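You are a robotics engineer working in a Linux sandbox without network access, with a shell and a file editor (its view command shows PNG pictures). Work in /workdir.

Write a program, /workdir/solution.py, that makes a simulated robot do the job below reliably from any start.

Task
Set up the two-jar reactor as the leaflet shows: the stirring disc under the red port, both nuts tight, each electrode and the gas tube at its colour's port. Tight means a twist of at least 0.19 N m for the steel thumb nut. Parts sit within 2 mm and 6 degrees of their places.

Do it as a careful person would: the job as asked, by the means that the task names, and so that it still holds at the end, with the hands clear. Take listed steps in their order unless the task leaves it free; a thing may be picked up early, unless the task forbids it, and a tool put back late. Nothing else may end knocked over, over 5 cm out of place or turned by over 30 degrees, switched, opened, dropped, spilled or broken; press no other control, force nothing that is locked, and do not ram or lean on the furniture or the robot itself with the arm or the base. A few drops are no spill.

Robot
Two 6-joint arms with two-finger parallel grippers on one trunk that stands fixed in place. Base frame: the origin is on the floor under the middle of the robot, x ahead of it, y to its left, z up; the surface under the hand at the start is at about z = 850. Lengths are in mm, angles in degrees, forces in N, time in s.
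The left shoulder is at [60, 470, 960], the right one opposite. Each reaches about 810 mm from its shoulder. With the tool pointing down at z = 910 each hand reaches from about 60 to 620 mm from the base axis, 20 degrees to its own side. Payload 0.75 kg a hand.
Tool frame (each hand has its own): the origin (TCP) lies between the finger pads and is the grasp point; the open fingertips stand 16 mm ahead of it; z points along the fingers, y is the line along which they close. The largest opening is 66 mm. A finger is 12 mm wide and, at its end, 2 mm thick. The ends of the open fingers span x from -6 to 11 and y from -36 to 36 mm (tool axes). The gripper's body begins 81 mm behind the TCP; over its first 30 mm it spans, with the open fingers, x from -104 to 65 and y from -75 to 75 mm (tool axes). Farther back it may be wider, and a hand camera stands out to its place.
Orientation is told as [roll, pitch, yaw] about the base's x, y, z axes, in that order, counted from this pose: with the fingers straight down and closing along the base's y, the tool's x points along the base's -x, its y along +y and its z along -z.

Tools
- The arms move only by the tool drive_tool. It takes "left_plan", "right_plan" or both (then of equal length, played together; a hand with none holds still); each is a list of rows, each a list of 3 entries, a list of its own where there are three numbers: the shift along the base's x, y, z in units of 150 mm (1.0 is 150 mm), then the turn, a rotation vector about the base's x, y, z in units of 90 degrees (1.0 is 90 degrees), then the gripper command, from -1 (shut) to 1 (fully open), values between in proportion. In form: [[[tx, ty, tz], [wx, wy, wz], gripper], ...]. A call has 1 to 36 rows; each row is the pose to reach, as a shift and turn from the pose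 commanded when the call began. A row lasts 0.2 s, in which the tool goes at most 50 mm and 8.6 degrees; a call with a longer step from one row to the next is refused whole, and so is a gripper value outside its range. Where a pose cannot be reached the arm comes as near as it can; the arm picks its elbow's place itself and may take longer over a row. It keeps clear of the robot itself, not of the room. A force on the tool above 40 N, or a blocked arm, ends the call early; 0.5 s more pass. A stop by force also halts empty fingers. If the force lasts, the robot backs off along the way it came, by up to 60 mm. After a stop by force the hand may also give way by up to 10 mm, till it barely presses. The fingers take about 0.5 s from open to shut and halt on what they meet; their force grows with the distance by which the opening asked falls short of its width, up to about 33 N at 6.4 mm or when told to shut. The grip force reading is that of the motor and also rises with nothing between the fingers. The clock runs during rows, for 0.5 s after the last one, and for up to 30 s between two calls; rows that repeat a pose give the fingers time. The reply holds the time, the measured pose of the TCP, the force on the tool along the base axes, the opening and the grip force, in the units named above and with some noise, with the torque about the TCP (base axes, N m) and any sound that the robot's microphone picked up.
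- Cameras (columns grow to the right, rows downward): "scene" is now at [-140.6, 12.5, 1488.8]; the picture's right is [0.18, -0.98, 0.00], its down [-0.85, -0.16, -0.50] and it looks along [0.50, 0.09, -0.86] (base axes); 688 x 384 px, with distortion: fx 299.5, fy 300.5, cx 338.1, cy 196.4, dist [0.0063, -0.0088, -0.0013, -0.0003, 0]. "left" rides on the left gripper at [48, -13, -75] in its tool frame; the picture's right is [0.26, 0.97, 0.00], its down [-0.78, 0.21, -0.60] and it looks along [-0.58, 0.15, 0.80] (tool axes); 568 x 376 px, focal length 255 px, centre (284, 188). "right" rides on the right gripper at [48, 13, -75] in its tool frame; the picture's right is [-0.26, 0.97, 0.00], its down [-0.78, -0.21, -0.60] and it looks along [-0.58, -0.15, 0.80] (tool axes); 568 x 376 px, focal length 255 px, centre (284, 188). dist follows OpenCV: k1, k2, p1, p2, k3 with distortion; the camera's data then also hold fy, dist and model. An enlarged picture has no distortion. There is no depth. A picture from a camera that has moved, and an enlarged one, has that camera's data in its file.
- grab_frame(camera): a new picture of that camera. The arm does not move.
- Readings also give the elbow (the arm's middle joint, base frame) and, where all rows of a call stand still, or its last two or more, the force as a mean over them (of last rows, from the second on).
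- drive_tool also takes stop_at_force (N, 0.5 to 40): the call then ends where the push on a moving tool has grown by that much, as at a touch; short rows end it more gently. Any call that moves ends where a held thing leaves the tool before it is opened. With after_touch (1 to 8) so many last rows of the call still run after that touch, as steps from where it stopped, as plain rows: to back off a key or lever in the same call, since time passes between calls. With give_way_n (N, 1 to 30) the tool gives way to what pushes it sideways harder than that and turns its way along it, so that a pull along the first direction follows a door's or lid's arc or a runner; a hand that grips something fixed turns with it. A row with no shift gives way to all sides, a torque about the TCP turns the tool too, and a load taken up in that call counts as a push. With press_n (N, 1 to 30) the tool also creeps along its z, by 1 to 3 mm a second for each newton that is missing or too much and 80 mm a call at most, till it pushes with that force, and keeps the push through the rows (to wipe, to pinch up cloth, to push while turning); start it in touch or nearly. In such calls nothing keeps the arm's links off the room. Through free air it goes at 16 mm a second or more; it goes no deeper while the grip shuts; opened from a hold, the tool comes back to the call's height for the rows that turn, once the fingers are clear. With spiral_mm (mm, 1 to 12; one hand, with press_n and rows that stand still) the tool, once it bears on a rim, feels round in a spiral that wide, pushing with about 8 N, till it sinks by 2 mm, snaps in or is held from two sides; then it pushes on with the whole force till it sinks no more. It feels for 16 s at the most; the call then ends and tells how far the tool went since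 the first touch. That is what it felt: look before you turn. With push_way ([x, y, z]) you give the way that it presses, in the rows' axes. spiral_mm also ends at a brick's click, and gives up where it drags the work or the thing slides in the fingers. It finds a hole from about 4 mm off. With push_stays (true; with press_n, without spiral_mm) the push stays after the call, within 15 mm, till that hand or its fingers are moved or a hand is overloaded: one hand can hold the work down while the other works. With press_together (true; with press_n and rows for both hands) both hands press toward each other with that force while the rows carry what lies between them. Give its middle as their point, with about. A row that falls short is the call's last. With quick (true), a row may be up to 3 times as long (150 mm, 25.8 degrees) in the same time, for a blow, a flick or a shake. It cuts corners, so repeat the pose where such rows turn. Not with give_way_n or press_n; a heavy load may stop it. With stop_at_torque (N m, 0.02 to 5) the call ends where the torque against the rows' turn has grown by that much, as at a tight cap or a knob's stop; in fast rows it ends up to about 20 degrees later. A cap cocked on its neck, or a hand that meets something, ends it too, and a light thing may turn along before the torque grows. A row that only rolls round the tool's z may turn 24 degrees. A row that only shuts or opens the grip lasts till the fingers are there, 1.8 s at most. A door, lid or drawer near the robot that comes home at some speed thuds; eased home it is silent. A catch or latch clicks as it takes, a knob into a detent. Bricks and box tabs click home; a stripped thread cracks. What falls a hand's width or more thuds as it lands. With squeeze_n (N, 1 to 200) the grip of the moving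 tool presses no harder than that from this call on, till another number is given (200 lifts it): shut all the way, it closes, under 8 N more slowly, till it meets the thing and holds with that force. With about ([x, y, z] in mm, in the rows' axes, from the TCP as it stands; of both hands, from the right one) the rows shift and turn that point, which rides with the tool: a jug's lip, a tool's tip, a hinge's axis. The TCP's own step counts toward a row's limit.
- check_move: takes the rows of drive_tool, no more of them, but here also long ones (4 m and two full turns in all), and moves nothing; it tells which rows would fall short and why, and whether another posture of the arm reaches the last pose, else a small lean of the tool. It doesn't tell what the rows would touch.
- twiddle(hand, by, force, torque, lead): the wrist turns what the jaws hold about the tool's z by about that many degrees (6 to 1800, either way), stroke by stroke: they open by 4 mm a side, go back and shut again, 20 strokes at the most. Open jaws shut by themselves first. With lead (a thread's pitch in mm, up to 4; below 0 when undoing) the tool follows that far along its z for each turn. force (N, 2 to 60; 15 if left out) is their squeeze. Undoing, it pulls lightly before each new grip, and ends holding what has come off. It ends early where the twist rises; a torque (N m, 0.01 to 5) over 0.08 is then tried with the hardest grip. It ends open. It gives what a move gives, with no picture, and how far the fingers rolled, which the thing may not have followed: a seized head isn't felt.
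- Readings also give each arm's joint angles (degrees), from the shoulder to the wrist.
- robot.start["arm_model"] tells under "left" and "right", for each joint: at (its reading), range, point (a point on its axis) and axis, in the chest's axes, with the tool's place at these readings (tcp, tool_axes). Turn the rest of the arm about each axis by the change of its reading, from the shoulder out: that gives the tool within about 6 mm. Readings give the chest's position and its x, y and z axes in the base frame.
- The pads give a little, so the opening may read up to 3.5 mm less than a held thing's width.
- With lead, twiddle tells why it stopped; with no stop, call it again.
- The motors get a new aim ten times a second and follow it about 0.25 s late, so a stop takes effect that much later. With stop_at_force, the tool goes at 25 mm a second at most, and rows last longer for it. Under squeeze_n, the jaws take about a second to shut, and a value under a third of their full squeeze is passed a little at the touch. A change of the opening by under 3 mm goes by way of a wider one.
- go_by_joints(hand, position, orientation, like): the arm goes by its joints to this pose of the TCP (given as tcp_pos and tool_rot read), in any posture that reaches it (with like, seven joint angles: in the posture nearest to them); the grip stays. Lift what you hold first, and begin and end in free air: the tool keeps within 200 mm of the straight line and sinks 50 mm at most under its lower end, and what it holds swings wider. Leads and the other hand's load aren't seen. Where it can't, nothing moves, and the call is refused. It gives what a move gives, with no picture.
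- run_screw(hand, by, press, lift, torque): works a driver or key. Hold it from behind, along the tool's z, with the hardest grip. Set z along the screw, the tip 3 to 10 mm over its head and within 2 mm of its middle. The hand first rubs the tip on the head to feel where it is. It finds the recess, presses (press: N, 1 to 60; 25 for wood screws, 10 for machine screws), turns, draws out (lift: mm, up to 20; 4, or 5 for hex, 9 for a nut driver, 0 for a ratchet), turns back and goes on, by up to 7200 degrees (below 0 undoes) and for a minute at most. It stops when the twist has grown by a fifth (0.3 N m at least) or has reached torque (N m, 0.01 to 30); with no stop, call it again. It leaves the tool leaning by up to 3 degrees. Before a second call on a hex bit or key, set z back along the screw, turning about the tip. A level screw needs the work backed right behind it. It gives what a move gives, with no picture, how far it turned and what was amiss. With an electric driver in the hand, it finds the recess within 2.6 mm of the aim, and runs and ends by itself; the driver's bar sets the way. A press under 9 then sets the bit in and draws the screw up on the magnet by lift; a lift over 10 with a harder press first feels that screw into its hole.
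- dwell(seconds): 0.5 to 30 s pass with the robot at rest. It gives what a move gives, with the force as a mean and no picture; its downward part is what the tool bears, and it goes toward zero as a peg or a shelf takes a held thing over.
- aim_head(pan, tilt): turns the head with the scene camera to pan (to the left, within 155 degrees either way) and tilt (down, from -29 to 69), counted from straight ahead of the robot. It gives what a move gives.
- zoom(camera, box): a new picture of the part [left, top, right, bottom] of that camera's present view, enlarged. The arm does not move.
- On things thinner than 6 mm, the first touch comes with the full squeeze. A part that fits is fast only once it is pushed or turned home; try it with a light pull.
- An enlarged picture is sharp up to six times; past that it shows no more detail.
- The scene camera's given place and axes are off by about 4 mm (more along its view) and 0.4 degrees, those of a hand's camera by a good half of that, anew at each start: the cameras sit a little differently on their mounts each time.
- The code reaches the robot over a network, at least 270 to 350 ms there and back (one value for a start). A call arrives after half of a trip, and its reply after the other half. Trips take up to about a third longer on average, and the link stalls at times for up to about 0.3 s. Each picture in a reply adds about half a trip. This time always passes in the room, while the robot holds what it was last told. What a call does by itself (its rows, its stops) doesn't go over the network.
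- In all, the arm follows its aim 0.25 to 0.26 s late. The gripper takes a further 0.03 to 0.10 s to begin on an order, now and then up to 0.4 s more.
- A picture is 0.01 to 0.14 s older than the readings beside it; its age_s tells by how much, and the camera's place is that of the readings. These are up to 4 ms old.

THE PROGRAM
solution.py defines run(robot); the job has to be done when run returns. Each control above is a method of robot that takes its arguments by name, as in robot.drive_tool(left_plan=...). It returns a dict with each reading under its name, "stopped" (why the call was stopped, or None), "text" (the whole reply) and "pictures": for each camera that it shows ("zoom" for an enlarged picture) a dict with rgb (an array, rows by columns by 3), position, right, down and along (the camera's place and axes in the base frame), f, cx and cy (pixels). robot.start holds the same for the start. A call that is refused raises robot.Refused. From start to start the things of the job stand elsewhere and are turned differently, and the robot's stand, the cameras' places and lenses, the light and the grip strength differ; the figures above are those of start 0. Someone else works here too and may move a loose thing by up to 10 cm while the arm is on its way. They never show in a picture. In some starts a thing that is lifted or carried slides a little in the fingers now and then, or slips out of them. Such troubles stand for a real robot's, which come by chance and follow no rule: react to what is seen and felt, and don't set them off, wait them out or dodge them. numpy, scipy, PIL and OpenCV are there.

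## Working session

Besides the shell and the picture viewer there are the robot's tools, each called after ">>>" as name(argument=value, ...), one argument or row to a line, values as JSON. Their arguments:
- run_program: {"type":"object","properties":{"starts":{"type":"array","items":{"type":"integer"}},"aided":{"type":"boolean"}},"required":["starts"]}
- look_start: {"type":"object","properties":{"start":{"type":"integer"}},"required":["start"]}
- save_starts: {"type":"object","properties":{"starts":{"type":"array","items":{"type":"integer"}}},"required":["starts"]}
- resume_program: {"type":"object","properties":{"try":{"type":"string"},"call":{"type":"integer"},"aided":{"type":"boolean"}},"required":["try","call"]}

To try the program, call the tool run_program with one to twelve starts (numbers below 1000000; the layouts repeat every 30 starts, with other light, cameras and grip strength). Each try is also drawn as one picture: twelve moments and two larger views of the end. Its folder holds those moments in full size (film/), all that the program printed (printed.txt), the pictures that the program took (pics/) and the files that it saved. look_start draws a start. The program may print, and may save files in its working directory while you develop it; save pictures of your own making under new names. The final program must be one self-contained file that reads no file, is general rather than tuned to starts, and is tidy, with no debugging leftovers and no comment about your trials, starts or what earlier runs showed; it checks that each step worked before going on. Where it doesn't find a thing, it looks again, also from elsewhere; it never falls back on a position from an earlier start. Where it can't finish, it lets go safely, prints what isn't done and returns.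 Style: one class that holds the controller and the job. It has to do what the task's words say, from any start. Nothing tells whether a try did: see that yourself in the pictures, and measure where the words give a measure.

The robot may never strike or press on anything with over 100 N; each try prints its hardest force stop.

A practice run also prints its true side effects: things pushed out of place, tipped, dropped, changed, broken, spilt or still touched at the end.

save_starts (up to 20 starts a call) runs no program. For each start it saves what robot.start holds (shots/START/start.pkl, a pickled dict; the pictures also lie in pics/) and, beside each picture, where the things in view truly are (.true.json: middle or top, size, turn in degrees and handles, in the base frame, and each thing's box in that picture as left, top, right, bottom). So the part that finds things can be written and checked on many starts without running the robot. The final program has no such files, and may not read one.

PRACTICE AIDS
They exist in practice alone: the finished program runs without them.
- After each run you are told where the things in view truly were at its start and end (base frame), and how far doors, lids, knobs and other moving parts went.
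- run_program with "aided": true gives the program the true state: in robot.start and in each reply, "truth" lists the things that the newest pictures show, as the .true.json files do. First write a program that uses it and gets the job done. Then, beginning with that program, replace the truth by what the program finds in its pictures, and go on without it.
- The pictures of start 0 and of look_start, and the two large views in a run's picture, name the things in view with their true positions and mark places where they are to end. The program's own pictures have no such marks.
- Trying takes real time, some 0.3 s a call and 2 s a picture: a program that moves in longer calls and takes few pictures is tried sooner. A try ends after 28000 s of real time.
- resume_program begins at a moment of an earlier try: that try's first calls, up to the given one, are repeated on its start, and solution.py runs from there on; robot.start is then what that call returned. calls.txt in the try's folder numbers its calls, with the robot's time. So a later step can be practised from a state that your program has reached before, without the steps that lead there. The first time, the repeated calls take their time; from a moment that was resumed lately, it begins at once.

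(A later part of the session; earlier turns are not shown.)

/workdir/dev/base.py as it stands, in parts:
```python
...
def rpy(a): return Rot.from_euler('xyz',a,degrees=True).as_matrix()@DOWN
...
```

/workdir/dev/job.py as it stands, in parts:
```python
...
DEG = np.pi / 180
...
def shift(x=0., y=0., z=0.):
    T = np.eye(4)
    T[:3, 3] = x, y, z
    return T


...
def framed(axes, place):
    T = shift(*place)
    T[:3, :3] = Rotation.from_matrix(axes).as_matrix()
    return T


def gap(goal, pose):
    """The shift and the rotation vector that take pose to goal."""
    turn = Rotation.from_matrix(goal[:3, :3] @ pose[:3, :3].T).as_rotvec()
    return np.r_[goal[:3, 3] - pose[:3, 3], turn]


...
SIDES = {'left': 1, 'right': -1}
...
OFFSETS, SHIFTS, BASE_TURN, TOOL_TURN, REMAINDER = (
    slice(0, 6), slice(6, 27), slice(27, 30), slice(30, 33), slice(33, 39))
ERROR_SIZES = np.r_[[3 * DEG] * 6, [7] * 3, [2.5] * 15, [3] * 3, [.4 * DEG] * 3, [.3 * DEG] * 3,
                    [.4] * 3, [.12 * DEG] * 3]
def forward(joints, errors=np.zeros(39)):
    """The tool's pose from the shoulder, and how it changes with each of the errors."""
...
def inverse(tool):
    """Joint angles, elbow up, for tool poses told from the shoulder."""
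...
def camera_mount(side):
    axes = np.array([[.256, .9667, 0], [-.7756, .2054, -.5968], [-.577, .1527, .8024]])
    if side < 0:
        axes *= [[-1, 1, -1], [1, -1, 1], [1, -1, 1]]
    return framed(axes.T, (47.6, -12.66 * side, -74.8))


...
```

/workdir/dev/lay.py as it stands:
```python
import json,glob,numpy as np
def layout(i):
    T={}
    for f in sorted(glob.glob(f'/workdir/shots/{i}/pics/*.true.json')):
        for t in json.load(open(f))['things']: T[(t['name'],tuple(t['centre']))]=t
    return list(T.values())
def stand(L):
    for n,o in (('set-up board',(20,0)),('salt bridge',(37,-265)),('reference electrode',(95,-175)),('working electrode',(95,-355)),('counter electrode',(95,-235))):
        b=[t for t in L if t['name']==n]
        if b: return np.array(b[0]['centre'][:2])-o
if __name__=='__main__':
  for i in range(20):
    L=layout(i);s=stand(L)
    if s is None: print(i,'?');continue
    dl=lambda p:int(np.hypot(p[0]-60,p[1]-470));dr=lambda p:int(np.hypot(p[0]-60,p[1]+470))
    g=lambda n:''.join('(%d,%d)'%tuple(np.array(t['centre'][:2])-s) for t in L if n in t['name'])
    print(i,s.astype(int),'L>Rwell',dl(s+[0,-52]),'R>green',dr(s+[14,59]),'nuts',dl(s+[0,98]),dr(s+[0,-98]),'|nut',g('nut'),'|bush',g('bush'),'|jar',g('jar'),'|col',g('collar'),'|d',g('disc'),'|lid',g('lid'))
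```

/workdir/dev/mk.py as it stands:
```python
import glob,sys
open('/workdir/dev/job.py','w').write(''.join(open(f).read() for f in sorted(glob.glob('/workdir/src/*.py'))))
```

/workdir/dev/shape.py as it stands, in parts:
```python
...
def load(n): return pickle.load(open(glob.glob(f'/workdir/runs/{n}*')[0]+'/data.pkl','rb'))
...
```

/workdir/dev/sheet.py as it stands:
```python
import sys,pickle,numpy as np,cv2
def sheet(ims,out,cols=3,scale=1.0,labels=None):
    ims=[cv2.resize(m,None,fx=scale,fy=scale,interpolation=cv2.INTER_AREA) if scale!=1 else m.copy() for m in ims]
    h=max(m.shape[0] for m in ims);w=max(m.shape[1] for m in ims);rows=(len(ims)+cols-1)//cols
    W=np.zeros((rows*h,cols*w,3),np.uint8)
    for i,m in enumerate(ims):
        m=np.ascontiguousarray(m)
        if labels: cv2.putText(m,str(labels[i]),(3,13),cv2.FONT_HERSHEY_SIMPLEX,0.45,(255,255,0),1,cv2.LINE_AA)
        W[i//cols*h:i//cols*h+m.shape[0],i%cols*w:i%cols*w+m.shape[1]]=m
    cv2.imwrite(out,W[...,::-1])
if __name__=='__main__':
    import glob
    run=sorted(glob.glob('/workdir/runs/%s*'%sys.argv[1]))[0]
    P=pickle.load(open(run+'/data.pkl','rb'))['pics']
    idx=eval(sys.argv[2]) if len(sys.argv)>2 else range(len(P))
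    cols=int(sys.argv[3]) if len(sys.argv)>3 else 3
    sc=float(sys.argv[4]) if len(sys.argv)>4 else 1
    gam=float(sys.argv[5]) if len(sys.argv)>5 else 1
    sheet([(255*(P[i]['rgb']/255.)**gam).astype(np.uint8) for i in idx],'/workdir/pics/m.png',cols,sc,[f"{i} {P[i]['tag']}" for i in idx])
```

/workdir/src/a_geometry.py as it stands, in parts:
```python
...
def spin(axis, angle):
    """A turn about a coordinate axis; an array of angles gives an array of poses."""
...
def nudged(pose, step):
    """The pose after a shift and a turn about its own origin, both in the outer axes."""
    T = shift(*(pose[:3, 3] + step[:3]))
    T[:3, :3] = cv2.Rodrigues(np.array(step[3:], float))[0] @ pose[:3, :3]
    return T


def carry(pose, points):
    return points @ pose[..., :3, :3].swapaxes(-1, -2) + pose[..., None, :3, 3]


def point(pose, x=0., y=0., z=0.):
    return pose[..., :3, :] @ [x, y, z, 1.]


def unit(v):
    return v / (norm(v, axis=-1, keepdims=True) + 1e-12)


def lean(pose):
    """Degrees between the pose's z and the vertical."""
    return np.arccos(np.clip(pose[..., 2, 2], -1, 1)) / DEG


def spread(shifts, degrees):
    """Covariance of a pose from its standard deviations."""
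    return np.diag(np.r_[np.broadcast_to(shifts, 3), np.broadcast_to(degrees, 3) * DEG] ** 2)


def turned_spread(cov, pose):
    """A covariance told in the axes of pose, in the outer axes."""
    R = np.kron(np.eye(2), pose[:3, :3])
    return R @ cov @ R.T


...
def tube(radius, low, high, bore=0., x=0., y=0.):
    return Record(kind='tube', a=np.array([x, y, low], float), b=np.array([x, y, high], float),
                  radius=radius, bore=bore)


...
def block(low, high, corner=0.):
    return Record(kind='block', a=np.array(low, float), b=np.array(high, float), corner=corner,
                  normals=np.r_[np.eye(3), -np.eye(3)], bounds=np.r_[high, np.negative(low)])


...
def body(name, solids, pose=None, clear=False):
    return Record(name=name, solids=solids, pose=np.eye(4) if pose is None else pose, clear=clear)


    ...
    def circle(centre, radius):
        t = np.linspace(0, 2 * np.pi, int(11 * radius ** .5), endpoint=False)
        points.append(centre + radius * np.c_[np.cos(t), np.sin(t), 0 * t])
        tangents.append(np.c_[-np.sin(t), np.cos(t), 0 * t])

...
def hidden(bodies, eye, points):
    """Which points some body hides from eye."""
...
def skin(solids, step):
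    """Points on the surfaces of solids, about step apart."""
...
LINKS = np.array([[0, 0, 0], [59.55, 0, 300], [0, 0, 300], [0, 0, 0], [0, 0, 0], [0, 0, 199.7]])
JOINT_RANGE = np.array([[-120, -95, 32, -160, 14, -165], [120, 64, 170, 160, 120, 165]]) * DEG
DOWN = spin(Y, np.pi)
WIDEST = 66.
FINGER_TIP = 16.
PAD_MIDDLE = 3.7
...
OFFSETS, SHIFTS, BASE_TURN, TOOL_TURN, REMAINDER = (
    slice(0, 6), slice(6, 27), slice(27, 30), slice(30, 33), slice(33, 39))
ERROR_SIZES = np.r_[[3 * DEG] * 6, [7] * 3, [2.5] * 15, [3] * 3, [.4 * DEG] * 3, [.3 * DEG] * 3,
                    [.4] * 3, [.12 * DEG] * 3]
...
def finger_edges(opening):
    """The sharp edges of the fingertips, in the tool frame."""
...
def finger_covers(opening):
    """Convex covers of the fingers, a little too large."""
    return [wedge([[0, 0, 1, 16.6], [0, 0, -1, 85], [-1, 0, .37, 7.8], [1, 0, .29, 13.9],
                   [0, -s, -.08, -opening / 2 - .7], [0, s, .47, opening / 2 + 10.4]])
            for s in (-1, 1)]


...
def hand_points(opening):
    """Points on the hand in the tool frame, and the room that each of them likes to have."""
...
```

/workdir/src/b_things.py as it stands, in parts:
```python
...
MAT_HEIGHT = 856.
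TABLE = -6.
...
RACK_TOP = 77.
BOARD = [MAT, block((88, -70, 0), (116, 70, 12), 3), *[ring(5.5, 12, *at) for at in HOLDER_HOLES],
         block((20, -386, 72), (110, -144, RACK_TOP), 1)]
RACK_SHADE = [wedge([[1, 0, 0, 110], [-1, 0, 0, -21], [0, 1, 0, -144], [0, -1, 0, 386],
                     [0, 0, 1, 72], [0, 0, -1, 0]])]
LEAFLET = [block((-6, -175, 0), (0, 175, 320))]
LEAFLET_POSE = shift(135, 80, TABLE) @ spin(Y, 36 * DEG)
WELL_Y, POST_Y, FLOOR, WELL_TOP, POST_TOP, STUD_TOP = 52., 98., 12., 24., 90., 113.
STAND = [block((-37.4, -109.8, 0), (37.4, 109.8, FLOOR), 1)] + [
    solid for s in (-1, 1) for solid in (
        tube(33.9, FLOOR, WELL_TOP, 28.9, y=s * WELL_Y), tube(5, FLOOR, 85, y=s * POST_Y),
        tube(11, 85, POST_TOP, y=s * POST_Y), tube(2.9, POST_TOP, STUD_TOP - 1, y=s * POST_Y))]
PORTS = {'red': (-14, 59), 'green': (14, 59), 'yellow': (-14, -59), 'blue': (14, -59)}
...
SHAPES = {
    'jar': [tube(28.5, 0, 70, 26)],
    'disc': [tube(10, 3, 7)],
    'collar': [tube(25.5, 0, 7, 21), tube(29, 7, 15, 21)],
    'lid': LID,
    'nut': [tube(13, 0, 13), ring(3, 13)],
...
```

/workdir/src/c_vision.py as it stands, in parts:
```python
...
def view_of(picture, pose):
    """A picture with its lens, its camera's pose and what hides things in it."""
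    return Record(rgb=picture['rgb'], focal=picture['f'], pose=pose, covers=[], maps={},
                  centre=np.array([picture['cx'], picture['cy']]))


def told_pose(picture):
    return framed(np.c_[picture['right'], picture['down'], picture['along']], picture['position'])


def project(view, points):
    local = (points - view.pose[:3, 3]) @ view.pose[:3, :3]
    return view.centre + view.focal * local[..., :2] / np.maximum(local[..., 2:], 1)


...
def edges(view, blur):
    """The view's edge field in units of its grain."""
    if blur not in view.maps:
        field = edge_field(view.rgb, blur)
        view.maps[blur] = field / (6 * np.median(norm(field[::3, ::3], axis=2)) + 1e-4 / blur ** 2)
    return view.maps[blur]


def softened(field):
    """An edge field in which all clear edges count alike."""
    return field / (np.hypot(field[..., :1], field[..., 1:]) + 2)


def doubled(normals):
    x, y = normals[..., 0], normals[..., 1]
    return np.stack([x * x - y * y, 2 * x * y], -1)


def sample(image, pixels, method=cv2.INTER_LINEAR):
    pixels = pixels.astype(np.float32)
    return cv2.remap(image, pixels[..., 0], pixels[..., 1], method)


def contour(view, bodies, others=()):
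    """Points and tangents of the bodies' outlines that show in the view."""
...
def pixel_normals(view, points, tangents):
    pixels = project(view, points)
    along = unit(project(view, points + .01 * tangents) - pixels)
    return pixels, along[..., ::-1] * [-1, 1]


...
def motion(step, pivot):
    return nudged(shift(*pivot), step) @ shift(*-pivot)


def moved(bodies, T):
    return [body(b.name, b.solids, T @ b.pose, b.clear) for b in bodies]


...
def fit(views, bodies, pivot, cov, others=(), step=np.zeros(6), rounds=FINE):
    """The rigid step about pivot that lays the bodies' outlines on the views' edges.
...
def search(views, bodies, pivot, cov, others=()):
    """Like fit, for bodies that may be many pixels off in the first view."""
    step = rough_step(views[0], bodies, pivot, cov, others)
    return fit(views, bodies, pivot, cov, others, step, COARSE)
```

```bash
cd /workdir/dev; cat > t_kin.py <<'E'
from job import *
import pickle
np.set_printoptions(precision=2,suppress=True,linewidth=200)
O=pickle.load(open('/workdir/dev/poses.pkl','rb'))
from base import rpy
e=[];A=[];Q=[]
for o in O:
    h=o['cam'];s=SIDES[h];r=o['pic']['r'];T=framed(rpy(r[h+'_tool_rot']),np.array(r[h+'_tcp_pos'])-[60,470*s,960]);q=inverse(T)
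    qq=np.array(r[h+'_joint angles'])[[0,1,3,4,5,6]]*[-s,1,1,-s,1,-s];F,Jm=forward(qq*DEG);e.append(gap(T,F));A.append(Jm[:3,6:27]);Q.append(np.r_[qq,q/DEG-qq])
e=np.array(e);print(e.mean(0),e.std(0));Q=np.array(Q);print(Q[np.argsort(-abs(Q[:,8]))[:5]])
A=np.vstack(A);x=np.linalg.solve(A.T@A+np.eye(21),A.T@e[:,:3].ravel());print(x.reshape(7,3),np.std(A@x-e[:,:3].ravel()))
# sequential prediction test
for name,sizes in (('cur',ERROR_SIZES),):
  for st in(0,9,1):
    for h in('left','right'):
        s=SIDES[h];er=np.zeros(39);P=np.diag(sizes**2);out=[];org=np.array({0:[285,10,856.],9:[335,60,856.],1:[435,60,856.]}[st]);B=shift(*(np.array([60,470*s,960])-org))
        for o in [o for o in O if o['cam']==h and o['st']==st and o['sc']>.7]:
            r=o['pic']['r'];T=framed(rpy(r[h+'_tool_rot']),np.array(r[h+'_tcp_pos'])-[60,470*s,960]);q=inverse(T)
            meas=inv(B)@framed(o['R'],o['p']-org)@inv(camera_mount(s))
            er[REMAINDER]=0;P[REMAINDER]=0;P[:,REMAINDER]=0;P[REMAINDER,REMAINDER]=np.diag(sizes[REMAINDER]**2)
            F,Jm=forward(q,er);d=gap(meas,F);out.append('%.1f/%.2f'%(norm(d[:3]),norm(d[3:])/DEG));e0=er.copy()
            for k in range(3):
                F,Jm=forward(q,er);S=Jm@P@Jm.T;K=P@Jm.T@inv(S);er=e0+K@(gap(meas,F)+Jm@(er-e0))
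            P=P-K@S@K.T
        print(st,h,' '.join(out),er[:6]/DEG)
E
python3 t_kin.py
```

```text
[ 0.06 -0.04  0.   -0.   -0.   -0.  ] [0.27 0.21 0.31 0.   0.   0.  ]
[[  56.6    51.3    13.8    17.    110.1   118.9     0.04    1.32   -2.57    0.05    1.28    0.39]
 [  69.2    45.     25.9   -23.2    93.9    70.8     0.     -0.12    0.37   -0.01   -0.24    0.05]
 [  54.     46.     21.7    15.     99.6   104.5     0.05    0.2    -0.35   -0.07    0.13    0.13]
 [ -65.7    45.6    16.8     4.5   110.8  -152.9    -0.06   -0.17    0.34    0.04   -0.1    -0.05]
 [ -59.2    33.7    29.2     4.    120.3    -3.7     0.02   -0.11    0.26   -0.07   -0.25   -0.01]]
[[-0.   -0.05  0.  ]
 [ 0.17  0.01  0.  ]
 [-0.03  0.01  0.1 ]
 [-0.    0.01 -0.02]
 [ 0.04 -0.01 -0.02]
 [ 0.17 -0.01  0.03]
 [-0.11  0.    0.03]] 0.2580150105548398
0 left 4.9/3.41 3.0/0.09 1.1/0.06 0.4/0.05 0.7/0.10 0.9/0.24 0.2/0.04 0.3/0.11 0.1/0.07 0.3/0.10 1.2/0.07 0.8/0.19 0.8/0.14 1.0/0.26 0.7/0.11 0.3/0.08 0.2/0.03 0.3/0.05 0.4/0.09 0.5/0.14 1.1/0.08 0.5/0.18 0.6/0.21 0.4/0.05 [ 0.56  0.2   0.18 -1.6  -0.28 -2.99]
0 right 3.7/2.18 0.9/0.09 1.7/0.14 1.2/0.45 0.3/0.20 1.4/0.12 1.4/0.24 0.2/0.04 0.5/0.04 0.4/0.05 0.5/0.06 1.1/0.24 2.5/0.36 1.0/0.18 0.8/0.32 0.5/0.16 0.3/0.14 0.5/0.17 0.1/0.15 0.9/0.21 0.6/0.13 0.4/0.17 0.4/0.21 0.5/0.15 [-0.32 -0.6  -0.29  1.5  -0.19 -0.21]
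9 left 10.2/6.60 1.0/0.65 1.5/0.17 1.1/0.27 0.7/0.11 0.8/0.15 0.1/0.09 0.3/0.13 0.2/0.07 0.3/0.12 1.2/0.08 0.8/0.22 0.5/0.07 1.2/0.11 1.0/0.19 0.4/0.11 0.4/0.14 0.5/0.16 0.5/0.15 1.1/0.19 0.8/0.19 1.1/0.17 0.6/0.18 0.6/0.11 [-1.82  0.48 -0.5   6.31 -2.27  0.46]
9 right 4.0/4.85 0.7/0.15 0.7/0.16 1.0/0.13 1.4/0.33 0.4/0.16 0.1/0.12 0.3/0.10 0.3/0.07 0.3/0.04 0.7/0.06 0.4/0.11 0.8/0.10 0.2/0.11 0.6/0.12 0.6/0.05 0.3/0.04 0.3/0.06 0.4/0.07 0.2/0.10 0.2/0.08 0.4/0.10 0.4/0.15 0.4/0.14 [-0.38  0.33  0.22  1.71 -1.01  3.64]
1 left 1.0/3.20 2.1/0.23 0.3/0.20 1.2/0.06 0.6/0.09 0.3/0.05 0.7/0.08 0.4/0.10 0.4/0.08 0.2/0.05 0.5/0.10 0.3/0.05 0.9/0.10 0.7/0.14 0.6/0.14 0.3/0.09 0.4/0.09 0.0/0.10 0.3/0.06 0.2/0.13 0.4/0.15 0.9/0.23 1.0/0.15 0.4/0.17 [-0.16  0.19 -0.73  0.58  0.97  3.  ]
1 right 2.6/3.02 3.7/0.57 1.0/0.09 0.4/0.14 0.3/0.04 0.3/0.08 0.2/0.07 1.3/0.08 1.0/0.33 0.6/0.05 0.4/0.09 0.5/0.19 0.6/0.08 0.3/0.07 0.3/0.05 0.3/0.04 0.3/0.23 0.4/0.04 0.7/0.08 0.3/0.20 0.5/0.11 [-0.66  0.02  0.29  2.17 -0.82  1.75]
```

```bash
cd /workdir
cat >> src/b_things.py <<'E'

# How each part is gripped: its width there, how low on it the fingertips may reach, how far
# behind the tips its middle lies, and how far the tool may lean from the part's axis.
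GRIPS = {name: Record(width=w, floor=f, depth=d, lean=l) for names, (w, f, d, l) in {
    ('jar',): (57, 44, 14, 50), ('disc',): (20, 1.2, 4, 50), ('collar',): (58, 8, 4.5, 50),
    ('lid',): (56, 1.5, 5, 40), ('nut',): (26, 2.5, 5.5, 0), ('bushing',): (16, 10.2, 5, 70),
    ('red', 'green', 'yellow'): (14, 74, 8, 70), ('blue',): (16, 73, 8, 70),
    ('bridge',): (8, 105, 8, 50)}.items() for name in names}
LONG_PARTS = ('lid', 'bridge')


def part(name, pose):
    return body(name, SHAPES[name], pose, clear=name == 'jar')


def grasp(name, tilt):
    """The tool's pose on a part, leaning by tilt about the line along which the fingers close."""
    g = GRIPS[name]
    height = g.floor + g.depth * np.cos(tilt) + 4.9 * abs(np.sin(tilt))
    across = spin(Z, np.pi / 2 * (name in LONG_PARTS))
    return (shift(z=height) @ across @ spin(Y, -tilt) @ DOWN
            @ shift(-PAD_MIDDLE, 0, g.depth - FINGER_TIP))


# ---------------------------------------------------------------- room to move

CELL, CORNER, CELLS = 1.5, np.array([-450., -780.]), (600, 1040)
MARGINS = np.array([0, 1.5, 3, 4.5, 6, 9, 12, 15, 21])


def cells_of(points):
    cells = np.clip(((points[..., :2] - CORNER) / CELL).astype(int), 0, np.array(CELLS) - 1)
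    return cells[..., 0], cells[..., 1]


def piled(heights, bodies):
    """A height map with the bodies added."""
    heights = heights.copy()
    for b in bodies:
        points = carry(b.pose, skin(b.solids, 1.))
        np.maximum.at(heights, cells_of(points), points[:, Z].astype(np.float32))
    return heights


def widened(heights):
    """The height map grown sideways by each of the margins."""
    layers = [heights]
    for count, step in enumerate(np.diff(MARGINS / CELL).round().astype(int)):
        form = cv2.MORPH_RECT if count == 1 else cv2.MORPH_ELLIPSE
        layers.append(cv2.dilate(layers[-1], cv2.getStructuringElement(form, (2 * step + 1,) * 2)))
    return np.dstack(layers)


def clearance(terrain, points, below=0.):
    """How far each point, lowered by below, is from the terrain sideways; -1 inside it."""
    free = (terrain[cells_of(points)] < (points[..., Z] - below)[..., None]).sum(-1)
    return np.r_[-1, MARGINS][free]
E
cat > src/d_robot.py <<'E'


# ---------------------------------------------------------------- the robot at work

class Reactor:
    """Drives the two arms through the steps of the leaflet."""

    def __init__(self, robot):
        self.robot = robot
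        self.reply = robot.start
        self.arms = [self.new_arm(name) for name in SIDES]
        self.board = body('board', BOARD)
        self.stand = body('stand', STAND)
        self.shades = [body('rack', RACK_SHADE), body('leaflet', LEAFLET, LEAFLET_POSE)]
        self.ground = None
        self.loose = []
        self.placed = []
        self.note(robot.start)
        for arm in self.arms:
            picture = robot.start['pictures'][arm.name]
            arm.told_mount = inv(shift(*arm.shoulder) @ arm.read) @ told_pose(picture)

    def new_arm(self, name):
        start = self.robot.start
        shoulder = np.add(start['chest position'], start['arm_model'][name]['point'][1])
        return Record(name=name, side=SIDES[name], shoulder=shoulder, base=None, read=None,
                      errors=np.zeros(39), cov=np.diag(ERROR_SIZES ** 2), seen_at=np.zeros(6),
                      mount=camera_mount(SIDES[name]), tip=np.eye(4), opening=WIDEST,
                      width=WIDEST, force=np.zeros(3), held=None, parked=False)

    # ------------------------------------------------------------ readings and the arms' model

    def note(self, reply):
        self.reply = reply
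        for arm in self.arms:
            turn = Rotation.from_euler('xyz', reply[arm.name + '_tool_rot'], degrees=True)
            place = reply[arm.name + '_tcp_pos'] - arm.shoulder
            arm.read = framed(turn.as_matrix() @ DOWN[:3, :3], place)
            arm.width = reply[arm.name + '_grip_width']
            arm.force = np.array(reply[arm.name + '_wrist_force'])
        return reply

    def tool(self, arm, joints=None):
        """Where the tool truly is in the work frame, now or at these joint readings."""
        joints = inverse(arm.read) if joints is None else joints
        return arm.base @ forward(joints, arm.errors)[0] @ arm.tip

    def rough_joints(self, arm, tools):
        return inverse(inv(arm.base @ shift(*arm.errors[SHIFTS][:3])) @ tools) - arm.errors[OFFSETS]

    def joints_for(self, arm, tool):
        """The joint readings at which the tool truly has this pose."""
        joints = self.rough_joints(arm, tool)
        goal = inv(arm.base) @ tool @ inv(arm.tip)
        scale = np.array([1, 1, 1, 200, 200, 200])
        for _ in range(6):
            pose, slopes = forward(joints, arm.errors)
            J = slopes[:, OFFSETS] * scale[:, None]
            joints = joints + np.linalg.solve(J.T @ J + 30 * np.eye(6),
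                                              J.T @ (gap(goal, pose) * scale))
        return joints

    def reading_for(self, arm, tool):
        return forward(self.joints_for(arm, tool))[0]

    # ------------------------------------------------------------ moving

    def send(self, arm, path, rest=0, **options):
        """Drives through poses as the arm reads them; tells why it was stopped, if it was."""
        path = list(path) + [path[-1]] * rest
        while path:
            rows = []
            for pose in path[:36]:
                step = gap(pose, arm.read)
                if rows and norm(step[3:]) > 120 * DEG:
                    break
                rows.append([list(step[:3] / 150), list(step[3:] / (90 * DEG)),
                             2 * arm.opening / WIDEST - 1])
            del path[:len(rows)]
            self.note(self.robot.drive_tool(**{arm.name + '_plan': rows}, **options))
            if self.reply['stopped']:
                return self.reply['stopped']
            if path:
                path = stepped(straight(arm.read, path[0]), 40) + path[1:]
        return None

    def glide(self, arm, goal, pace=25, **options):
        """Moves the tool straight to goal, by pace mm a row at the most."""
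        path = stepped(straight(arm.read, self.reading_for(arm, goal)), pace)
        return self.send(arm, path, **options)

    def settle(self, arm, goal, across=1., along=1.5, tries=5, pace=12):
        """Glides to goal again and again, till friction has left the tool near enough to it."""
        for _ in range(tries):
            miss = gap(goal, self.tool(arm))
            if norm(miss[:2]) < across and abs(miss[Z]) < along and norm(miss[3:]) < 1.5 * DEG:
                return True
            if self.glide(arm, goal, pace):
                break
        return False

    def grip(self, arm, opening, **options):
        arm.opening = float(np.clip(opening, 0, WIDEST))
        self.send(arm, [arm.read], 1, **options)

    def terrain(self, without=None):
        things = [b for b in [self.stand, *self.loose, *self.placed] if b is not without]
        return widened(piled(self.ground, things))

    def strain(self, arm, tools):
        """How ill the arm takes these tool poses: 0 at ease, infinite out of reach."""
        joints = self.rough_joints(arm, tools)
        low, high = JOINT_RANGE
        spare = np.minimum(joints - low, high - joints) / DEG
        spare[..., 2] -= np.maximum(-arm.errors[2], 0) / DEG
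        cost = (np.maximum(1 - spare / [20, 15, 25, 90, 30, 40], 0) ** 2) @ [9, 9, 12, 9, 12, 9]
        return np.where(spare.min(-1) < 0, np.inf, cost)

    def posture_cost(self, arm, tools, opening, terrain):
        """Strain and lack of room at each of these tool poses."""
        cost = self.strain(arm, tools)
        possible = np.isfinite(cost)
        points, wish = hand_points(opening)
        room = clearance(terrain, carry(tools[possible], points), .6 * (wish - 4))
        share = np.minimum(room / wish, 1).min(-1, initial=1)
        cost[possible] += np.where(share < .3, np.inf, 80 * (1 - share) ** 2)
        return cost

    def raised(self, arm, tool, height):
        """The pose lifted to a height, and drawn in as far as the arm's reach demands."""
        tool = shift(z=max(height - tool[Z, 3], 0)) @ tool
        wrist = point(tool, z=-LINKS[5, Z]) - arm.base[:3, 3]
        excess = norm(wrist[:2]) - max(580 ** 2 - wrist[Z] ** 2, 0) ** .5
        return shift(*-max(excess, 0) * unit(wrist[:2])) @ tool

    def travel(self, arm, goal, pace=40):
        """Takes the tool to goal over everything that stands in the way."""
        if arm.parked:
            for other in self.arms:
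                if other is not arm:
                    self.park(other)
        arm.parked = False
        terrain = self.terrain()
        points = hand_points(max(arm.opening, arm.width))[0]
        if arm.held:
            points = np.r_[points, carry(arm.held.pose, skin(arm.held.solids, 8))]

        def room(tools):
            spots = carry(np.array(tools), points)
            return sum(clearance(terrain, spots, below).min() for below in (0, 8, 20))

        start = self.tool(arm)
        wanted = min(room([start]), room([goal]))
        best = None
        for height in np.arange(min(start[Z, 3], goal[Z, 3]), 340, 25):
            stops = [start, self.raised(arm, start, height), self.raised(arm, goal, height), goal]
            joints = [inverse(arm.read)] + [self.joints_for(arm, stop) for stop in stops[1:]]
            swing = np.linspace(*joints[1:3], 3 + int(abs(joints[2] - joints[1]).max() / .06))
            tools = [self.tool(arm, q) for q in swing]
            way = norm(np.diff([t[:3, 3] for t in tools], axis=0), axis=1).sum()
            lack = (3 * MARGINS[-1] if way > 60 else wanted) - room(tools)
            if best is None or lack < best[0]:
                best = lack, joints
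            if lack <= 0:
                break
        first, second, third, last = best[1]
        readings = [forward(q)[0] for q in best[1]]
        path = (stepped(straight(arm.read, readings[1]), pace, 0)
                + stepped(lambda t: forward(second + t * (third - second))[0], pace)
                + stepped(straight(readings[2], readings[3]), pace * .7, 0))
        return self.send(arm, path)

    def park(self, arm):
        """Takes the hand up and out to its own side."""
        if not arm.parked:
            self.travel(arm, arm.base @ shift(270, 30 * arm.side, 210) @ DOWN)
            arm.parked = True

    # ------------------------------------------------------------ looking

    def picture(self, arm, points=None):
        """A view of the hand's camera; with points, enlarged to the part that holds them."""
        if points is None:
            picture = self.robot.grab_frame(camera=arm.name)['pictures'][arm.name]
            arm.read = shift(*-arm.shoulder) @ told_pose(picture) @ inv(arm.told_mount)
        else:
            whole = view_of(self.robot.start['pictures'][arm.name], self.tool(arm) @ arm.mount)
            size = np.array(whole.rgb.shape[1::-1])
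            pixels = np.clip(project(whole, points), 0, size)
            half = size * np.clip(((np.ptp(pixels, axis=0) + 14) / size).max(), 1 / 6, 1) / 2
            middle = np.clip((pixels.min(0) + pixels.max(0)) / 2, half, size - half)
            box = np.clip(np.r_[middle - half, middle + half], 0, np.r_[size, size])
            picture = self.robot.zoom(camera=arm.name, box=box.tolist())['pictures']['zoom']
        return self.aimed(arm, view_of(picture, None))

    def aimed(self, arm, view):
        """The view with its pose and its covers set from where the hand now is."""
        tool = self.tool(arm)
        view.pose = tool @ arm.mount
        view.covers = [body('fingers', finger_covers(arm.width), tool)]
        return view

    def landmarks(self):
        return [self.board, self.stand] + [b for b in self.placed if b.name == 'lid']

    def things(self, *without):
        every = [self.board, self.stand, *self.shades, *self.loose, *self.placed]
        return [b for b in every if not any(b is w for w in without)]

    def look(self, arm):
        """Takes a picture and calibrates the arm by the board and the stand in it."""
        view = self.picture(arm)
        joints = inverse(arm.read)
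        keep = np.ones(39)
        keep[REMAINDER] = np.exp(-norm(joints - arm.seen_at) / .5)
        arm.errors = arm.errors * keep
        arm.cov = arm.cov * np.outer(keep, keep) + np.diag((1 - keep ** 2) * ERROR_SIZES ** 2)
        arm.seen_at = joints

        view = self.aimed(arm, view)
        pose, slopes = forward(joints, arm.errors)
        pose = arm.base @ pose
        expected = slopes @ arm.cov @ slopes.T
        marks = self.landmarks()
        others = self.things(*marks) + (moved([arm.held], self.tool(arm)) if arm.held else [])
        find = search if np.trace(expected[3:, 3:]) > (.6 * DEG) ** 2 else fit
        found = find([view], marks, pose[:3, 3], expected, others)
        view.found = found
        if found.count > 40 and found.score > .45:
            seen = inv(arm.base) @ inv(motion(found.step, pose[:3, 3])) @ pose
            before = arm.errors
            for _ in range(3):
                pose, slopes = forward(joints, arm.errors)
                gain = arm.cov @ slopes.T @ inv(slopes @ arm.cov @ slopes.T)
                arm.errors = before + gain @ (gap(seen, pose) + slopes @ (arm.errors - before))
            gained = np.eye(39) - gain @ slopes
            arm.cov = gained @ arm.cov @ gained.T + gain @ found.cov @ gain.T
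        return self.aimed(arm, view)

    def find_fingers(self, arm, views):
        """Learns from views with the fingers open where the fingertips lie from the camera."""
        nominal = camera_mount(arm.side)
        views = [Record(**{**vars(view), 'pose': nominal, 'covers': []}) for view in views]
        fingers = [body('fingers', finger_edges(arm.width))]
        found = search(views, fingers, nominal[:3, 3], spread(2.2, .15))
        arm.tip = motion(found.step, nominal[:3, 3])
        arm.mount = inv(arm.tip) @ nominal
        return found

    def vantage(self, arm, target, distance, like=DOWN):
        """A free tool pose, turned much like like, that points at target from that far."""
        yaws, tilts = np.meshgrid(np.arange(-180, 180, 15) * DEG, np.arange(-40, 61, 10) * DEG)
        turns = np.r_[[framed(like[:3, :3], (0, 0, 0))],
                      spin(Z, yaws.ravel()) @ spin(Y, -tilts.ravel()) @ DOWN]
        unlike = Rotation.from_matrix(turns[:, :3, :3] @ like[:3, :3].T).magnitude() / DEG
        terrain, things = self.terrain(), self.things()
        options = []
        for farther in (0, 30, 70):
            tools = shift(*target) @ turns @ shift(z=-distance - farther)
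            cost = self.posture_cost(arm, shift(z=-8) @ tools, WIDEST, terrain)
            cost += unlike / 4 + (lean(turns @ DOWN) / 15) ** 2 + farther / 8
            options += [(c, tool) for c, tool in zip(cost, tools) if np.isfinite(c)]
        options.sort(key=lambda option: option[0])
        for _, tool in options[:150]:
            eye = (tool @ arm.mount)[:3, 3]
            if not hidden(things, eye, np.array([target + 22 * unit(eye - target)]))[0]:
                return tool
        return None

    def find_stand(self):
        """Sets the work frame from the scene camera, with the hands out of its way."""
        self.ground = np.full(CELLS, TABLE, np.float32)
        for arm in self.arms:
            arm.base = shift(*arm.shoulder - [350, 0, MAT_HEIGHT])
            self.glide(arm, self.raised(arm, self.tool(arm), 300), 40)
            self.park(arm)
        height, width = self.robot.start['pictures']['scene']['rgb'].shape[:2]
        picture = self.robot.zoom(camera='scene', box=[0, 0, width, height])['pictures']['zoom']
        view = view_of(picture, told_pose(picture))
        origin, score = board_place(view, [self.board, self.stand], self.shades)
        for arm in self.arms:
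            arm.base = shift(*arm.shoulder - origin)
        bases = [body('base', [tube(105, -110, -50), tube(70, -50, 60)], arm.base)
                 for arm in self.arms]
        self.ground = piled(self.ground, [self.board, self.shades[1], *bases])
        return origin, score
E
cat >> src/c_vision.py <<'E'


def board_place(view, bodies, shades):
    """Where the work frame's origin lies in the base frame, by a view of the scene camera."""
    spots = np.stack(np.meshgrid(np.arange(150, 620, 4.), np.arange(-300, 400, 4.), MAT_HEIGHT),
                     -1).reshape(-1, 3)
    field = softened(edges(view, 1.2))
    votes = np.zeros(len(spots))
    tiles = np.unique(spots // 120, axis=0, return_inverse=True)[1].ravel()
    for tile in np.unique(tiles):
        here = spots[tiles == tile]
        T = shift(*here.mean(0))
        points, tangents = contour(view, moved(bodies, T), moved(shades, T))
        if len(points):
            normals = doubled(pixel_normals(view, points, tangents)[1])
            pixels = project(view, points + (here - here.mean(0))[:, None])
            votes[tiles == tile] = (sample(field, pixels) * normals).sum((1, 2))
    origin = spots[votes.argmax()]
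    T = shift(*origin)
    found = fit([view], moved(bodies, T), origin, spread((5, 5, 3), .4), moved(shades, T))
    return origin + found.step[:3], found.score
E
cat >> src/a_geometry.py <<'E'


def straight(start, goal):
    """The straight way between two poses, as a function from 0 to 1."""
    step = gap(goal, start)
    return lambda t: nudged(start, t * step)


def stepped(way, pace, least=1):
    """Poses along a way, one for each row, that start and stop gently."""
    marks = [way(t) for t in np.linspace(0, 1, 9)]
    steps = np.array([gap(b, a) for a, b in zip(marks, marks[1:])])
    rows = 8 * max(norm(steps[:, :3], axis=1).max() / pace,
                   norm(steps[:, 3:], axis=1).max() / (6.5 * DEG))
    if rows < .02 and not least:
        return []
    count = int(rows * 1.25) + 1 + (rows > 1.5)
    speeds = np.minimum(np.minimum(np.arange(count), np.arange(count)[::-1]) + .6, 1.6)
    speeds = np.maximum(speeds, speeds.max() * rows / count)
    return [way(t) for t in np.cumsum(speeds) / speeds.sum()]
E
python3 dev/mk.py; cd dev; cat > t_scene.py <<'E'
from job import *
import pickle,time
from lay import layout,stand
np.set_printoptions(precision=1,suppress=True,linewidth=200)
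sh=[body('rack', RACK_SHADE), body('leaflet', LEAFLET, LEAFLET_POSE)]
for i in range(20):
    p=pickle.load(open(f'/workdir/shots/{i}/start.pkl','rb'))['pictures']['scene']
    K=np.array([[p['f'],0,p['cx']],[0,p.get('fy',p['f']),p['cy']],[0,0,1]]);K2=K.copy();K2[1,1]=p['f']
    p=dict(p,rgb=cv2.undistort(p['rgb'],K,np.array(p.get('dist',np.zeros(5))),None,K2));t=time.time()
    o,s=board_place(view_of(p,told_pose(p)),[body('b',BOARD),body('s',STAND)],sh)
    print(i,o-[*stand(layout(i)),856],round(s,2),p.get('model'),p['position'],p['rgb'].shape,round(p['f']),round(time.time()-t,1))
import itertools
m=0
for d in np.linspace(0,400,200):
    P=[np.eye(4)]+stepped(straight(np.eye(4),shift(d)),40);m=max(m,np.diff([p[0,3] for p in P]).max())
print(m)
E
python3 t_scene.py
```

```text
0 [1.4 2.  3.5] 0.7 radial [-140.6   12.5 1488.8] (384, 688, 3) 300 9.2
1 [-2.1 -7.1 -1.2] 0.5 radial [ -28.9 -535.5 2058.4] (384, 688, 3) 516 9.0
2 [-5.7  1.6  0.2] 0.62 radial [ -47.  -807.1 1790.1] (384, 688, 3) 398 8.9
3 [-10.6   5.4   0.1] 0.36 radial [  61.5  478.6 1786.3] (384, 688, 3) 350 7.5
4 [ -6.5 -11.8  -2.1] 0.4 radial [ -240.5 -1153.7  2124.4] (384, 688, 3) 516 6.9
5 [ 6.5 -8.8  0.1] 0.61 radial [ -164.  -1131.5  1918.2] (384, 688, 3) 516 7.8
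6 [11.3  0.9  2.1] 0.47 radial [-385.1 -577.7 1307. ] (384, 688, 3) 516 8.8
7 [8.9 4.5 3.8] 0.66 radial [-162.3 -501.9 1796.2] (384, 688, 3) 516 8.4
8 [1.1 0.4 5.5] 0.72 radial [-133.8   -1.6 1495.2] (384, 688, 3) 254 9.3
9 [-3.7  0.4  2.2] 0.54 radial [-123.2  -47.3 2209.3] (384, 688, 3) 516 7.9
10 [-1.   2.8 -2.2] 0.46 radial [ -49.6  351.7 1915.6] (384, 688, 3) 457 7.7
11 [-0.7  3.6 -0.7] 0.69 radial [-146.    14.7 1484.3] (384, 688, 3) 274 6.9
12 [-13.7  -8.8  -1.3] 0.53 radial [-173.8 -413.4 2068.5] (384, 688, 3) 516 8.0
13 [-6.6 -9.5 -1. ] 0.56 radial [-232.2 -737.1 1680.7] (384, 688, 3) 516 7.3
14 [ 0.4  1.8 -1. ] 0.71 radial [-142.3   14.4 1487.6] (384, 688, 3) 300 7.9
15 [-3.3  7.1  0.3] 0.63 radial [ -138.7 -1000.1  2062.7] (384, 688, 3) 471 7.0
16 [-4.1 -7.  -1.4] 0.61 radial [-302.5 -666.8 1727. ] (384, 688, 3) 516 6.5
17 [0.1 0.4 0.3] 0.66 radial [-256.  -351.9 1603.9] (384, 688, 3) 516 7.0
18 [4.4 5.7 0.5] 0.54 radial [-177.2  372.5 1888.4] (384, 688, 3) 516 7.1
19 [7.3 3.8 0.4] 0.49 radial [-330.3 -563.2 1269.3] (384, 688, 3) 516 6.8
30.77113734238003
```

```bash
cd /workdir; python3 - <<'E'
import re
p='src/c_vision.py';s=open(p).read()
s=s.replace("np.arange(150, 620, 4.), np.arange(-300, 400, 4.)","np.arange(150, 620, 5.), np.arange(-300, 400, 5.)")
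s=s.replace("        points, tangents = contour(view, moved(bodies, T), moved(shades, T))\n        if len(points):\n            normals = doubled(","        points, tangents = (a[::3] for a in contour(view, moved(bodies, T), moved(shades, T)))\n        if len(points):\n            normals = doubled(")
open(p,'w').write(s)
p='src/a_geometry.py';s=open(p).read()
s=s.replace("[7] * 3, [2.5] * 15","[10] * 3, [2.5] * 15")
s=s.replace("""    count = int(rows * 1.25) + 1 + (rows > 1.5)
    speeds = np.minimum(np.minimum(np.arange(count), np.arange(count)[::-1]) + .6, 1.6)
    speeds = np.maximum(speeds, speeds.max() * rows / count)
""","""    speeds = np.r_[.4, np.ones(int(rows)), .4] if rows > 1 else np.ones(1)
    speeds = np.r_[.4, speeds[1:-1], 1, .4] if speeds.sum() < rows else speeds
""")
open(p,'w').write(s)
p='src/b_things.py';s=open(p).read()
s=s.replace("@ shift(-PAD_MIDDLE, 0, g.depth - FINGER_TIP))","@ shift(-PAD_MIDDLE * (name != 'nut'), 0, g.depth - FINGER_TIP))")
s=s.replace('''def grasp(name''','''def extent(thing):
    """Points on a thing, in the work frame."""
    return carry(thing.pose, skin(thing.solids, 8))


def middle(thing):
    points = extent(thing)
    return (points.min(0) + points.max(0)) / 2


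def grasp(name''')
open(p,'w').write(s)
E
cat > src/e_handling.py <<'E'

    # ------------------------------------------------------------ picking

    def plan(self, thing, seat, depth, arms=None):
        """The easiest way to take a thing and to lower it by depth into its seat."""
        g = GRIPS[thing.name]
        turns = spin(Z, np.arange(0, 360, 180 if thing.name in LONG_PARTS else 15) * DEG)
        opening = min(g.width + 10, WIDEST)
        terrain = self.terrain(without=thing)
        rise = self.rise(thing)
        best = None
        for arm in arms or self.arms:
            for tilt in np.arange(-g.lean, g.lean + 1, 10):
                hold = grasp(thing.name, tilt * DEG)
                picks, places = thing.pose @ turns @ hold, seat @ turns @ hold
                taking = (self.posture_cost(arm, picks, opening, terrain)
                          + self.strain(arm, shift(z=rise) @ picks) / 2)
                giving = (self.posture_cost(arm, places, opening - 2, terrain)
                          + self.strain(arm, shift(z=depth + 12) @ places))
                cost = taking[:, None] + giving + (tilt / 15) ** 2
                if thing.name == 'lid':
                    cost[0, 1] = cost[1, 0] = np.inf
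                i, j = np.unravel_index(cost.argmin(), cost.shape)
                if np.isfinite(cost[i, j]) and (best is None or cost[i, j] < best.cost):
                    best = Record(arm=arm, cost=cost[i, j], hold=hold, turn=turns[i], tilt=tilt,
                                  seat=seat @ turns[j], opening=opening)
        return best

    def rise(self, thing):
        """How far a thing has to be lifted to be free of what it stands in."""
        foot = extent(thing)[:, Z].min()
        return RACK_TOP + 10 - foot if thing.name in (*PORTS, 'bridge') else 30

    def examine(self, arm, thing, like):
        """Looks at a thing from close by and corrects its pose; tells whether it is there."""
        centre = middle(thing)
        centre[Z] = extent(thing)[:, Z].max() - 8
        arm.opening = WIDEST
        self.travel(arm, self.vantage(arm, centre, 70 if thing.name != 'lid' else 110, like))
        self.look(arm)
        view = self.picture(arm, extent(thing))
        cov = spread((3, 3, .6), (.6, .6, 2)) if not hasattr(thing, 'cov') else thing.cov
        found = search([view], [thing], centre, cov, self.things(thing))
        thing.pose = motion(found.step, centre) @ thing.pose
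        self.trace('examine', view, [thing], found)
        return found.score > .4

    def pick(self, thing, way):
        """Grips the thing and lifts it free; tells whether it is held."""
        arm, g = way.arm, GRIPS[thing.name]
        goal = thing.pose @ way.turn @ way.hold
        tips = point(goal, PAD_MIDDLE, 0, FINGER_TIP)[Z]
        over = extent(thing)[:, Z].max() - tips + 5
        arm.opening = way.opening
        self.travel(arm, shift(z=over + 8) @ goal)
        self.settle(arm, shift(z=over) @ goal, 1.5, 4)
        self.glide(arm, shift(z=3) @ goal, 8)
        self.settle(arm, goal, 1.2, 1.)
        self.grip(arm, 0)
        self.trace('grip', gap(self.tool(arm), goal), arm.width)
        if not g.width - 5 < arm.width < g.width + 2:
            self.grip(arm, way.opening)
            self.glide(arm, shift(z=over + 10) @ goal)
            return False
        held = inv(self.tool(arm)) @ thing.pose @ way.turn
        held[Y, 3] -= point(held, z=g.floor + g.depth)[Y]
        arm.held = part(thing.name, held)
        self.loose.remove(thing)
        self.glide(arm, shift(z=self.rise(thing)) @ goal, 10)
        return True

    # ------------------------------------------------------------ placing

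    def measure_held(self, arm, view):
        """Corrects the pose of the held part in the hand; tells whether it was seen there."""
        tool = self.tool(arm)
        thing, = moved([arm.held], tool)
        pivot = point(tool, PAD_MIDDLE, 0, 10)
        cov = turned_spread(spread((1.5, .4, 1.5), (1, 3, .7)), tool)
        found = search([view], [thing], pivot, cov, self.things())
        thing.pose = motion(found.step, pivot) @ thing.pose
        self.trace('held', view, [thing], found)
        arm.held.pose = inv(tool) @ thing.pose
        return found.score > .4

    def line_up(self, arm, seat, depth, host):
        """Brings the held part just over its seat; gives the seat as this hand sees it."""
        self.travel(arm, shift(z=depth + 14) @ seat @ inv(arm.held.pose), 30)
        self.look(arm)
        mouth = point(seat, z=depth)
        around = mouth + np.array([[-22, -22, 0], [22, 22, 0], [22, -22, 0], [-22, 22, 0]])
        view = self.picture(arm, np.r_[carry(self.tool(arm), extent(arm.held)), around])
        self.measure_held(arm, view)
        others = self.things(host) + moved([arm.held], self.tool(arm))
        found = fit([view], [host], mouth, spread((.6, .6, .3), .15), others)
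        self.trace('host', view, moved([host], motion(found.step, mouth)), found)
        return motion(found.step, mouth) @ seat

    def downward(self, arm):
        """The true way down, in the axes of the readings."""
        lower = self.reading_for(arm, shift(z=-5) @ self.tool(arm))
        return unit(lower[:3, 3] - arm.read[:3, 3]).tolist()

    def miss(self, arm, seat):
        """How far the held part is from its seat."""
        return gap(self.tool(arm) @ arm.held.pose, seat)

    def insert(self, arm, seat, depth):
        goal = seat @ inv(arm.held.pose)
        self.settle(arm, shift(z=depth + 7) @ goal, 1, 3, 2)
        self.settle(arm, shift(z=depth + 2) @ goal, .6, 1.5, 4)
        self.trace('over', self.miss(arm, seat), arm.force)
        self.send(arm, [arm.read] * 2, press_n=6, spiral_mm=4, push_way=self.downward(arm))
        self.trace('spiral', self.miss(arm, seat), arm.force, self.reply['stopped'])
        for _ in range(3):
            if self.miss(arm, seat)[Z] < 1:
                break
            self.glide(arm, shift(z=-2) @ goal, 5, stop_at_force=12)
            self.trace('down', self.miss(arm, seat), arm.force, self.reply['stopped'])
        return self.miss(arm, seat)[Z] < 1.5

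    def release(self, arm):
        """Opens the fingers and lifts them off the part; gives the part as it was left."""
        thing, = moved([arm.held], self.tool(arm))
        self.grip(arm, GRIPS[thing.name].width + 8)
        arm.held = None
        tool = self.tool(arm)
        over = extent(thing)[:, Z].max() - point(tool, PAD_MIDDLE, 0, FINGER_TIP)[Z]
        self.glide(arm, shift(z=max(over, 0) + 15) @ tool, 10)
        return thing

    def trace(self, *items):
        pass
E
cat > dev/wrap.py <<'E'
import sys,pickle,time,os
sys.path.insert(0,'/workdir/dev')
from job import *
import job
np.set_printoptions(precision=1,suppress=True,linewidth=250,floatmode='fixed')
NAMES={'cell jar':'jar','stirring disc':'disc','sealing collar':'collar','cell lid':'lid','steel thumb nut':'nut','bushing':'bushing','working electrode':'red','reference electrode':'green','counter electrode':'yellow','gas tube':'blue','salt bridge':'bridge'}
class Proxy:
    def __init__(s,robot): s.r=robot;s.start=robot.start;s.Refused=robot.Refused;s.n=0;s.truth={};s.f=open('calls.log','w');s.t=0;s.pics=0;s.keep(robot.start)
    def keep(s,r):
        s.now=r.get('truth') or []
        if isinstance(s.now,dict): s.now=s.now.get('things',[])
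        for t in s.now: s.truth[(t['name'],tuple(np.round(np.array(t['centre'])/1)))]=t
    def __getattr__(s,k):
        def call(**kw):
            s.n+=1;r=getattr(s.r,k)(**kw);s.keep(r);s.t=r.get('time_s',s.t);s.pics+=bool(r.get('pictures'))
            print(s.n,s.t,k,{a:(len(b) if 'plan' in a else b) for a,b in kw.items()},r['stopped'],'|',' / '.join(l for l in r['text'].split('\n') if not l.startswith(('left_','right_','chest','head','time_s')))[:600],file=s.f,flush=True)
            return r
        return call
def fmt(x):
    if isinstance(x,np.ndarray):
        if x.shape==(6,): x=x*[1,1,1,57.3,57.3,57.3]
        if x.shape==(4,4): x=np.r_[x[:3,3],Rotation.from_matrix(x[:3,:3]).as_euler('xyz',degrees=True)]
        return '['+' '.join('%.1f'%v for v in x.ravel())+']'
    if isinstance(x,Record) and hasattr(x,'score'): return 'sc %.2f n %d %s'%(x.score,x.count,fmt(x.step))
    if isinstance(x,float): return '%.2f'%x
    return str(x)
def overlay(view,bodies,others=()):
    img=view.rgb.copy()
    for u in project(view,contour(view,bodies,others)[0]): cv2.circle(img,(int(u[0]*16),int(u[1]*16)),12,(255,0,255),-1,cv2.LINE_AA,4)
    return img
class Dev(Reactor):
    def __init__(s,robot,state=None):
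        s.log=open('log.txt','w');os.makedirs('ov',exist_ok=True);s.views=[]
        if state is None: super().__init__(Proxy(robot))
        else:
            s.robot=Proxy(robot);d=pickle.load(open(state,'rb'));s.robot.n=d.pop('n');s.robot.start=d.pop('start');s.__dict__.update(d)
    def checkpoint(s):
        d={k:v for k,v in s.__dict__.items() if k not in('robot','log','views')};d['n']=s.robot.n;d['start']=s.robot.start
        pickle.dump(d,open('ck%d.pkl'%s.robot.n,'wb'));s.trace('checkpoint')
    def trace(s,tag,*items):
        items=list(items)
        if items and hasattr(items[0],'rgb'):
            v,b=items[:2];items=items[2:];cv2.imwrite('ov/%03d_%s.jpg'%(s.robot.n,tag),overlay(v,b)[...,::-1],[1,90])
            s.views.append(dict(n=s.robot.n,tag=tag,pose=v.pose,focal=v.focal,centre=v.centre,covers=v.covers,bodies=[(x.name,x.pose) for x in b]));pickle.dump(s.views,open('views.pkl','wb'))
        print(s.robot.n,'%.0fs'%s.robot.t,tag,*map(fmt,items),file=s.log,flush=True)
    def look(s,arm):
        v=super().look(arm);s.trace('look',v,s.landmarks(),arm.name[0],v.found);return v
    def true_parts(s,origin):
        out=[]
        for t in s.robot.truth.values():
            if t['name'] in NAMES:
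                n=NAMES[t['name']];c=np.array(t['centre'])-origin;h=skin(SHAPES[n],8)[:,2].max()
                T=shift(c[0],c[1],t['foot_top_z'][0]-856 if not t['tilt'] else c[2]-h/2)@spin(Z,(t['yaw']+90)*DEG if n in LONG_PARTS else 0)
                if not any(b.name==n and norm(b.pose[:2,3]-T[:2,3])<6 for b in out): out.append(part(n,T))
        return out
E
cat > dev/ov.py <<'E'
import sys,glob,os,cv2
from sheet import sheet
run=sorted(glob.glob('/workdir/runs/%s*'%sys.argv[1]))[0];fs=[]
if os.path.exists('/workdir/pics/m.png'): os.remove('/workdir/pics/m.png')
for a in sys.argv[2].split(','): fs+=sorted(glob.glob(run+'/'+a[1:]+'*.png' if a[0]=='/' else run+'/ov/*'+a+'*'))
sheet([cv2.imread(f)[...,::-1] for f in fs],'/workdir/pics/m.png',int(sys.argv[3]) if len(sys.argv)>3 else 3,float(sys.argv[4]) if len(sys.argv)>4 else 1,[os.path.basename(f)[:-4] for f in fs])
E
cat > solution.py <<'E'
import sys
sys.path.insert(0,'/workdir/dev')
from wrap import *
def run(robot):
    s=Dev(robot);o,sc=s.find_stand();s.trace('origin',o,sc)
    for arm in s.arms:
        views=[];k=arm.side
        for x,y,yaw in((0,50,0),(-50,170,0),(-50,380,0),(45,380,0),(140,380,0),(140,170,0),(45,200,0),(70,60,-60)):
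            s.loose=[body('cover',[block((-100,-400,0),(130,400,135))],clear=True)]
            s.travel(arm,s.vantage(arm,np.array([x,y*k,0.]),200,spin(Z,yaw*k*DEG)@DOWN));s.loose=[];views.append(s.look(arm))
            if len(views) in(3,8): s.trace('fingers',s.find_fingers(arm,views[-3:]))
    T=[t for t in s.robot.truth.values() if t['name']=='jar stand'][0];org=np.r_[T['centre'][:2],856]
    s.loose=s.true_parts(org);s.org=org;s.trace('loose',*[(b.name,fmt(b.pose[:3,3])) for b in s.loose]);s.checkpoint()
    steps=[('jar',shift(0,-WELL_Y,FLOOR),12),('jar',shift(0,WELL_Y,FLOOR),12),('collar',shift(0,-WELL_Y,75),7),('collar',shift(0,WELL_Y,75),7)]
    for name,seat,depth in steps:
        th=min([b for b in s.loose if b.name==name],key=lambda b:norm(b.pose[:3,3]))
        way=s.plan(th,seat,depth);arm=way.arm;s.trace('plan',name,arm.name,way.tilt,way.cost)
        s.examine(arm,th,th.pose@way.turn@way.hold)
        if not s.pick(th,way): s.trace('no grip');return
        st=s.line_up(arm,way.seat,depth,s.stand)
        ok=s.insert(arm,st,depth);s.placed.append(s.release(arm));s.look(arm)
        s.trace('truth',[(t['name'],fmt(np.array(t['centre'])-org),t['tilt']) for t in s.robot.now if NAMES.get(t['name'])==name]);s.checkpoint()
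        if not ok: break
    print(s.robot.n,'calls',s.robot.pics,'pics cpu',time.process_time())
E
python3 dev/mk.py; cd dev; python3 -c "
from job import *
m=0
for d in np.linspace(0,400,400):
    P=[np.eye(4)]+stepped(straight(np.eye(4),shift(d)),40);m=max(m,np.diff([p[0,3] for p in P]).max())
print(m)"
```

```text
39.997954068845615
```

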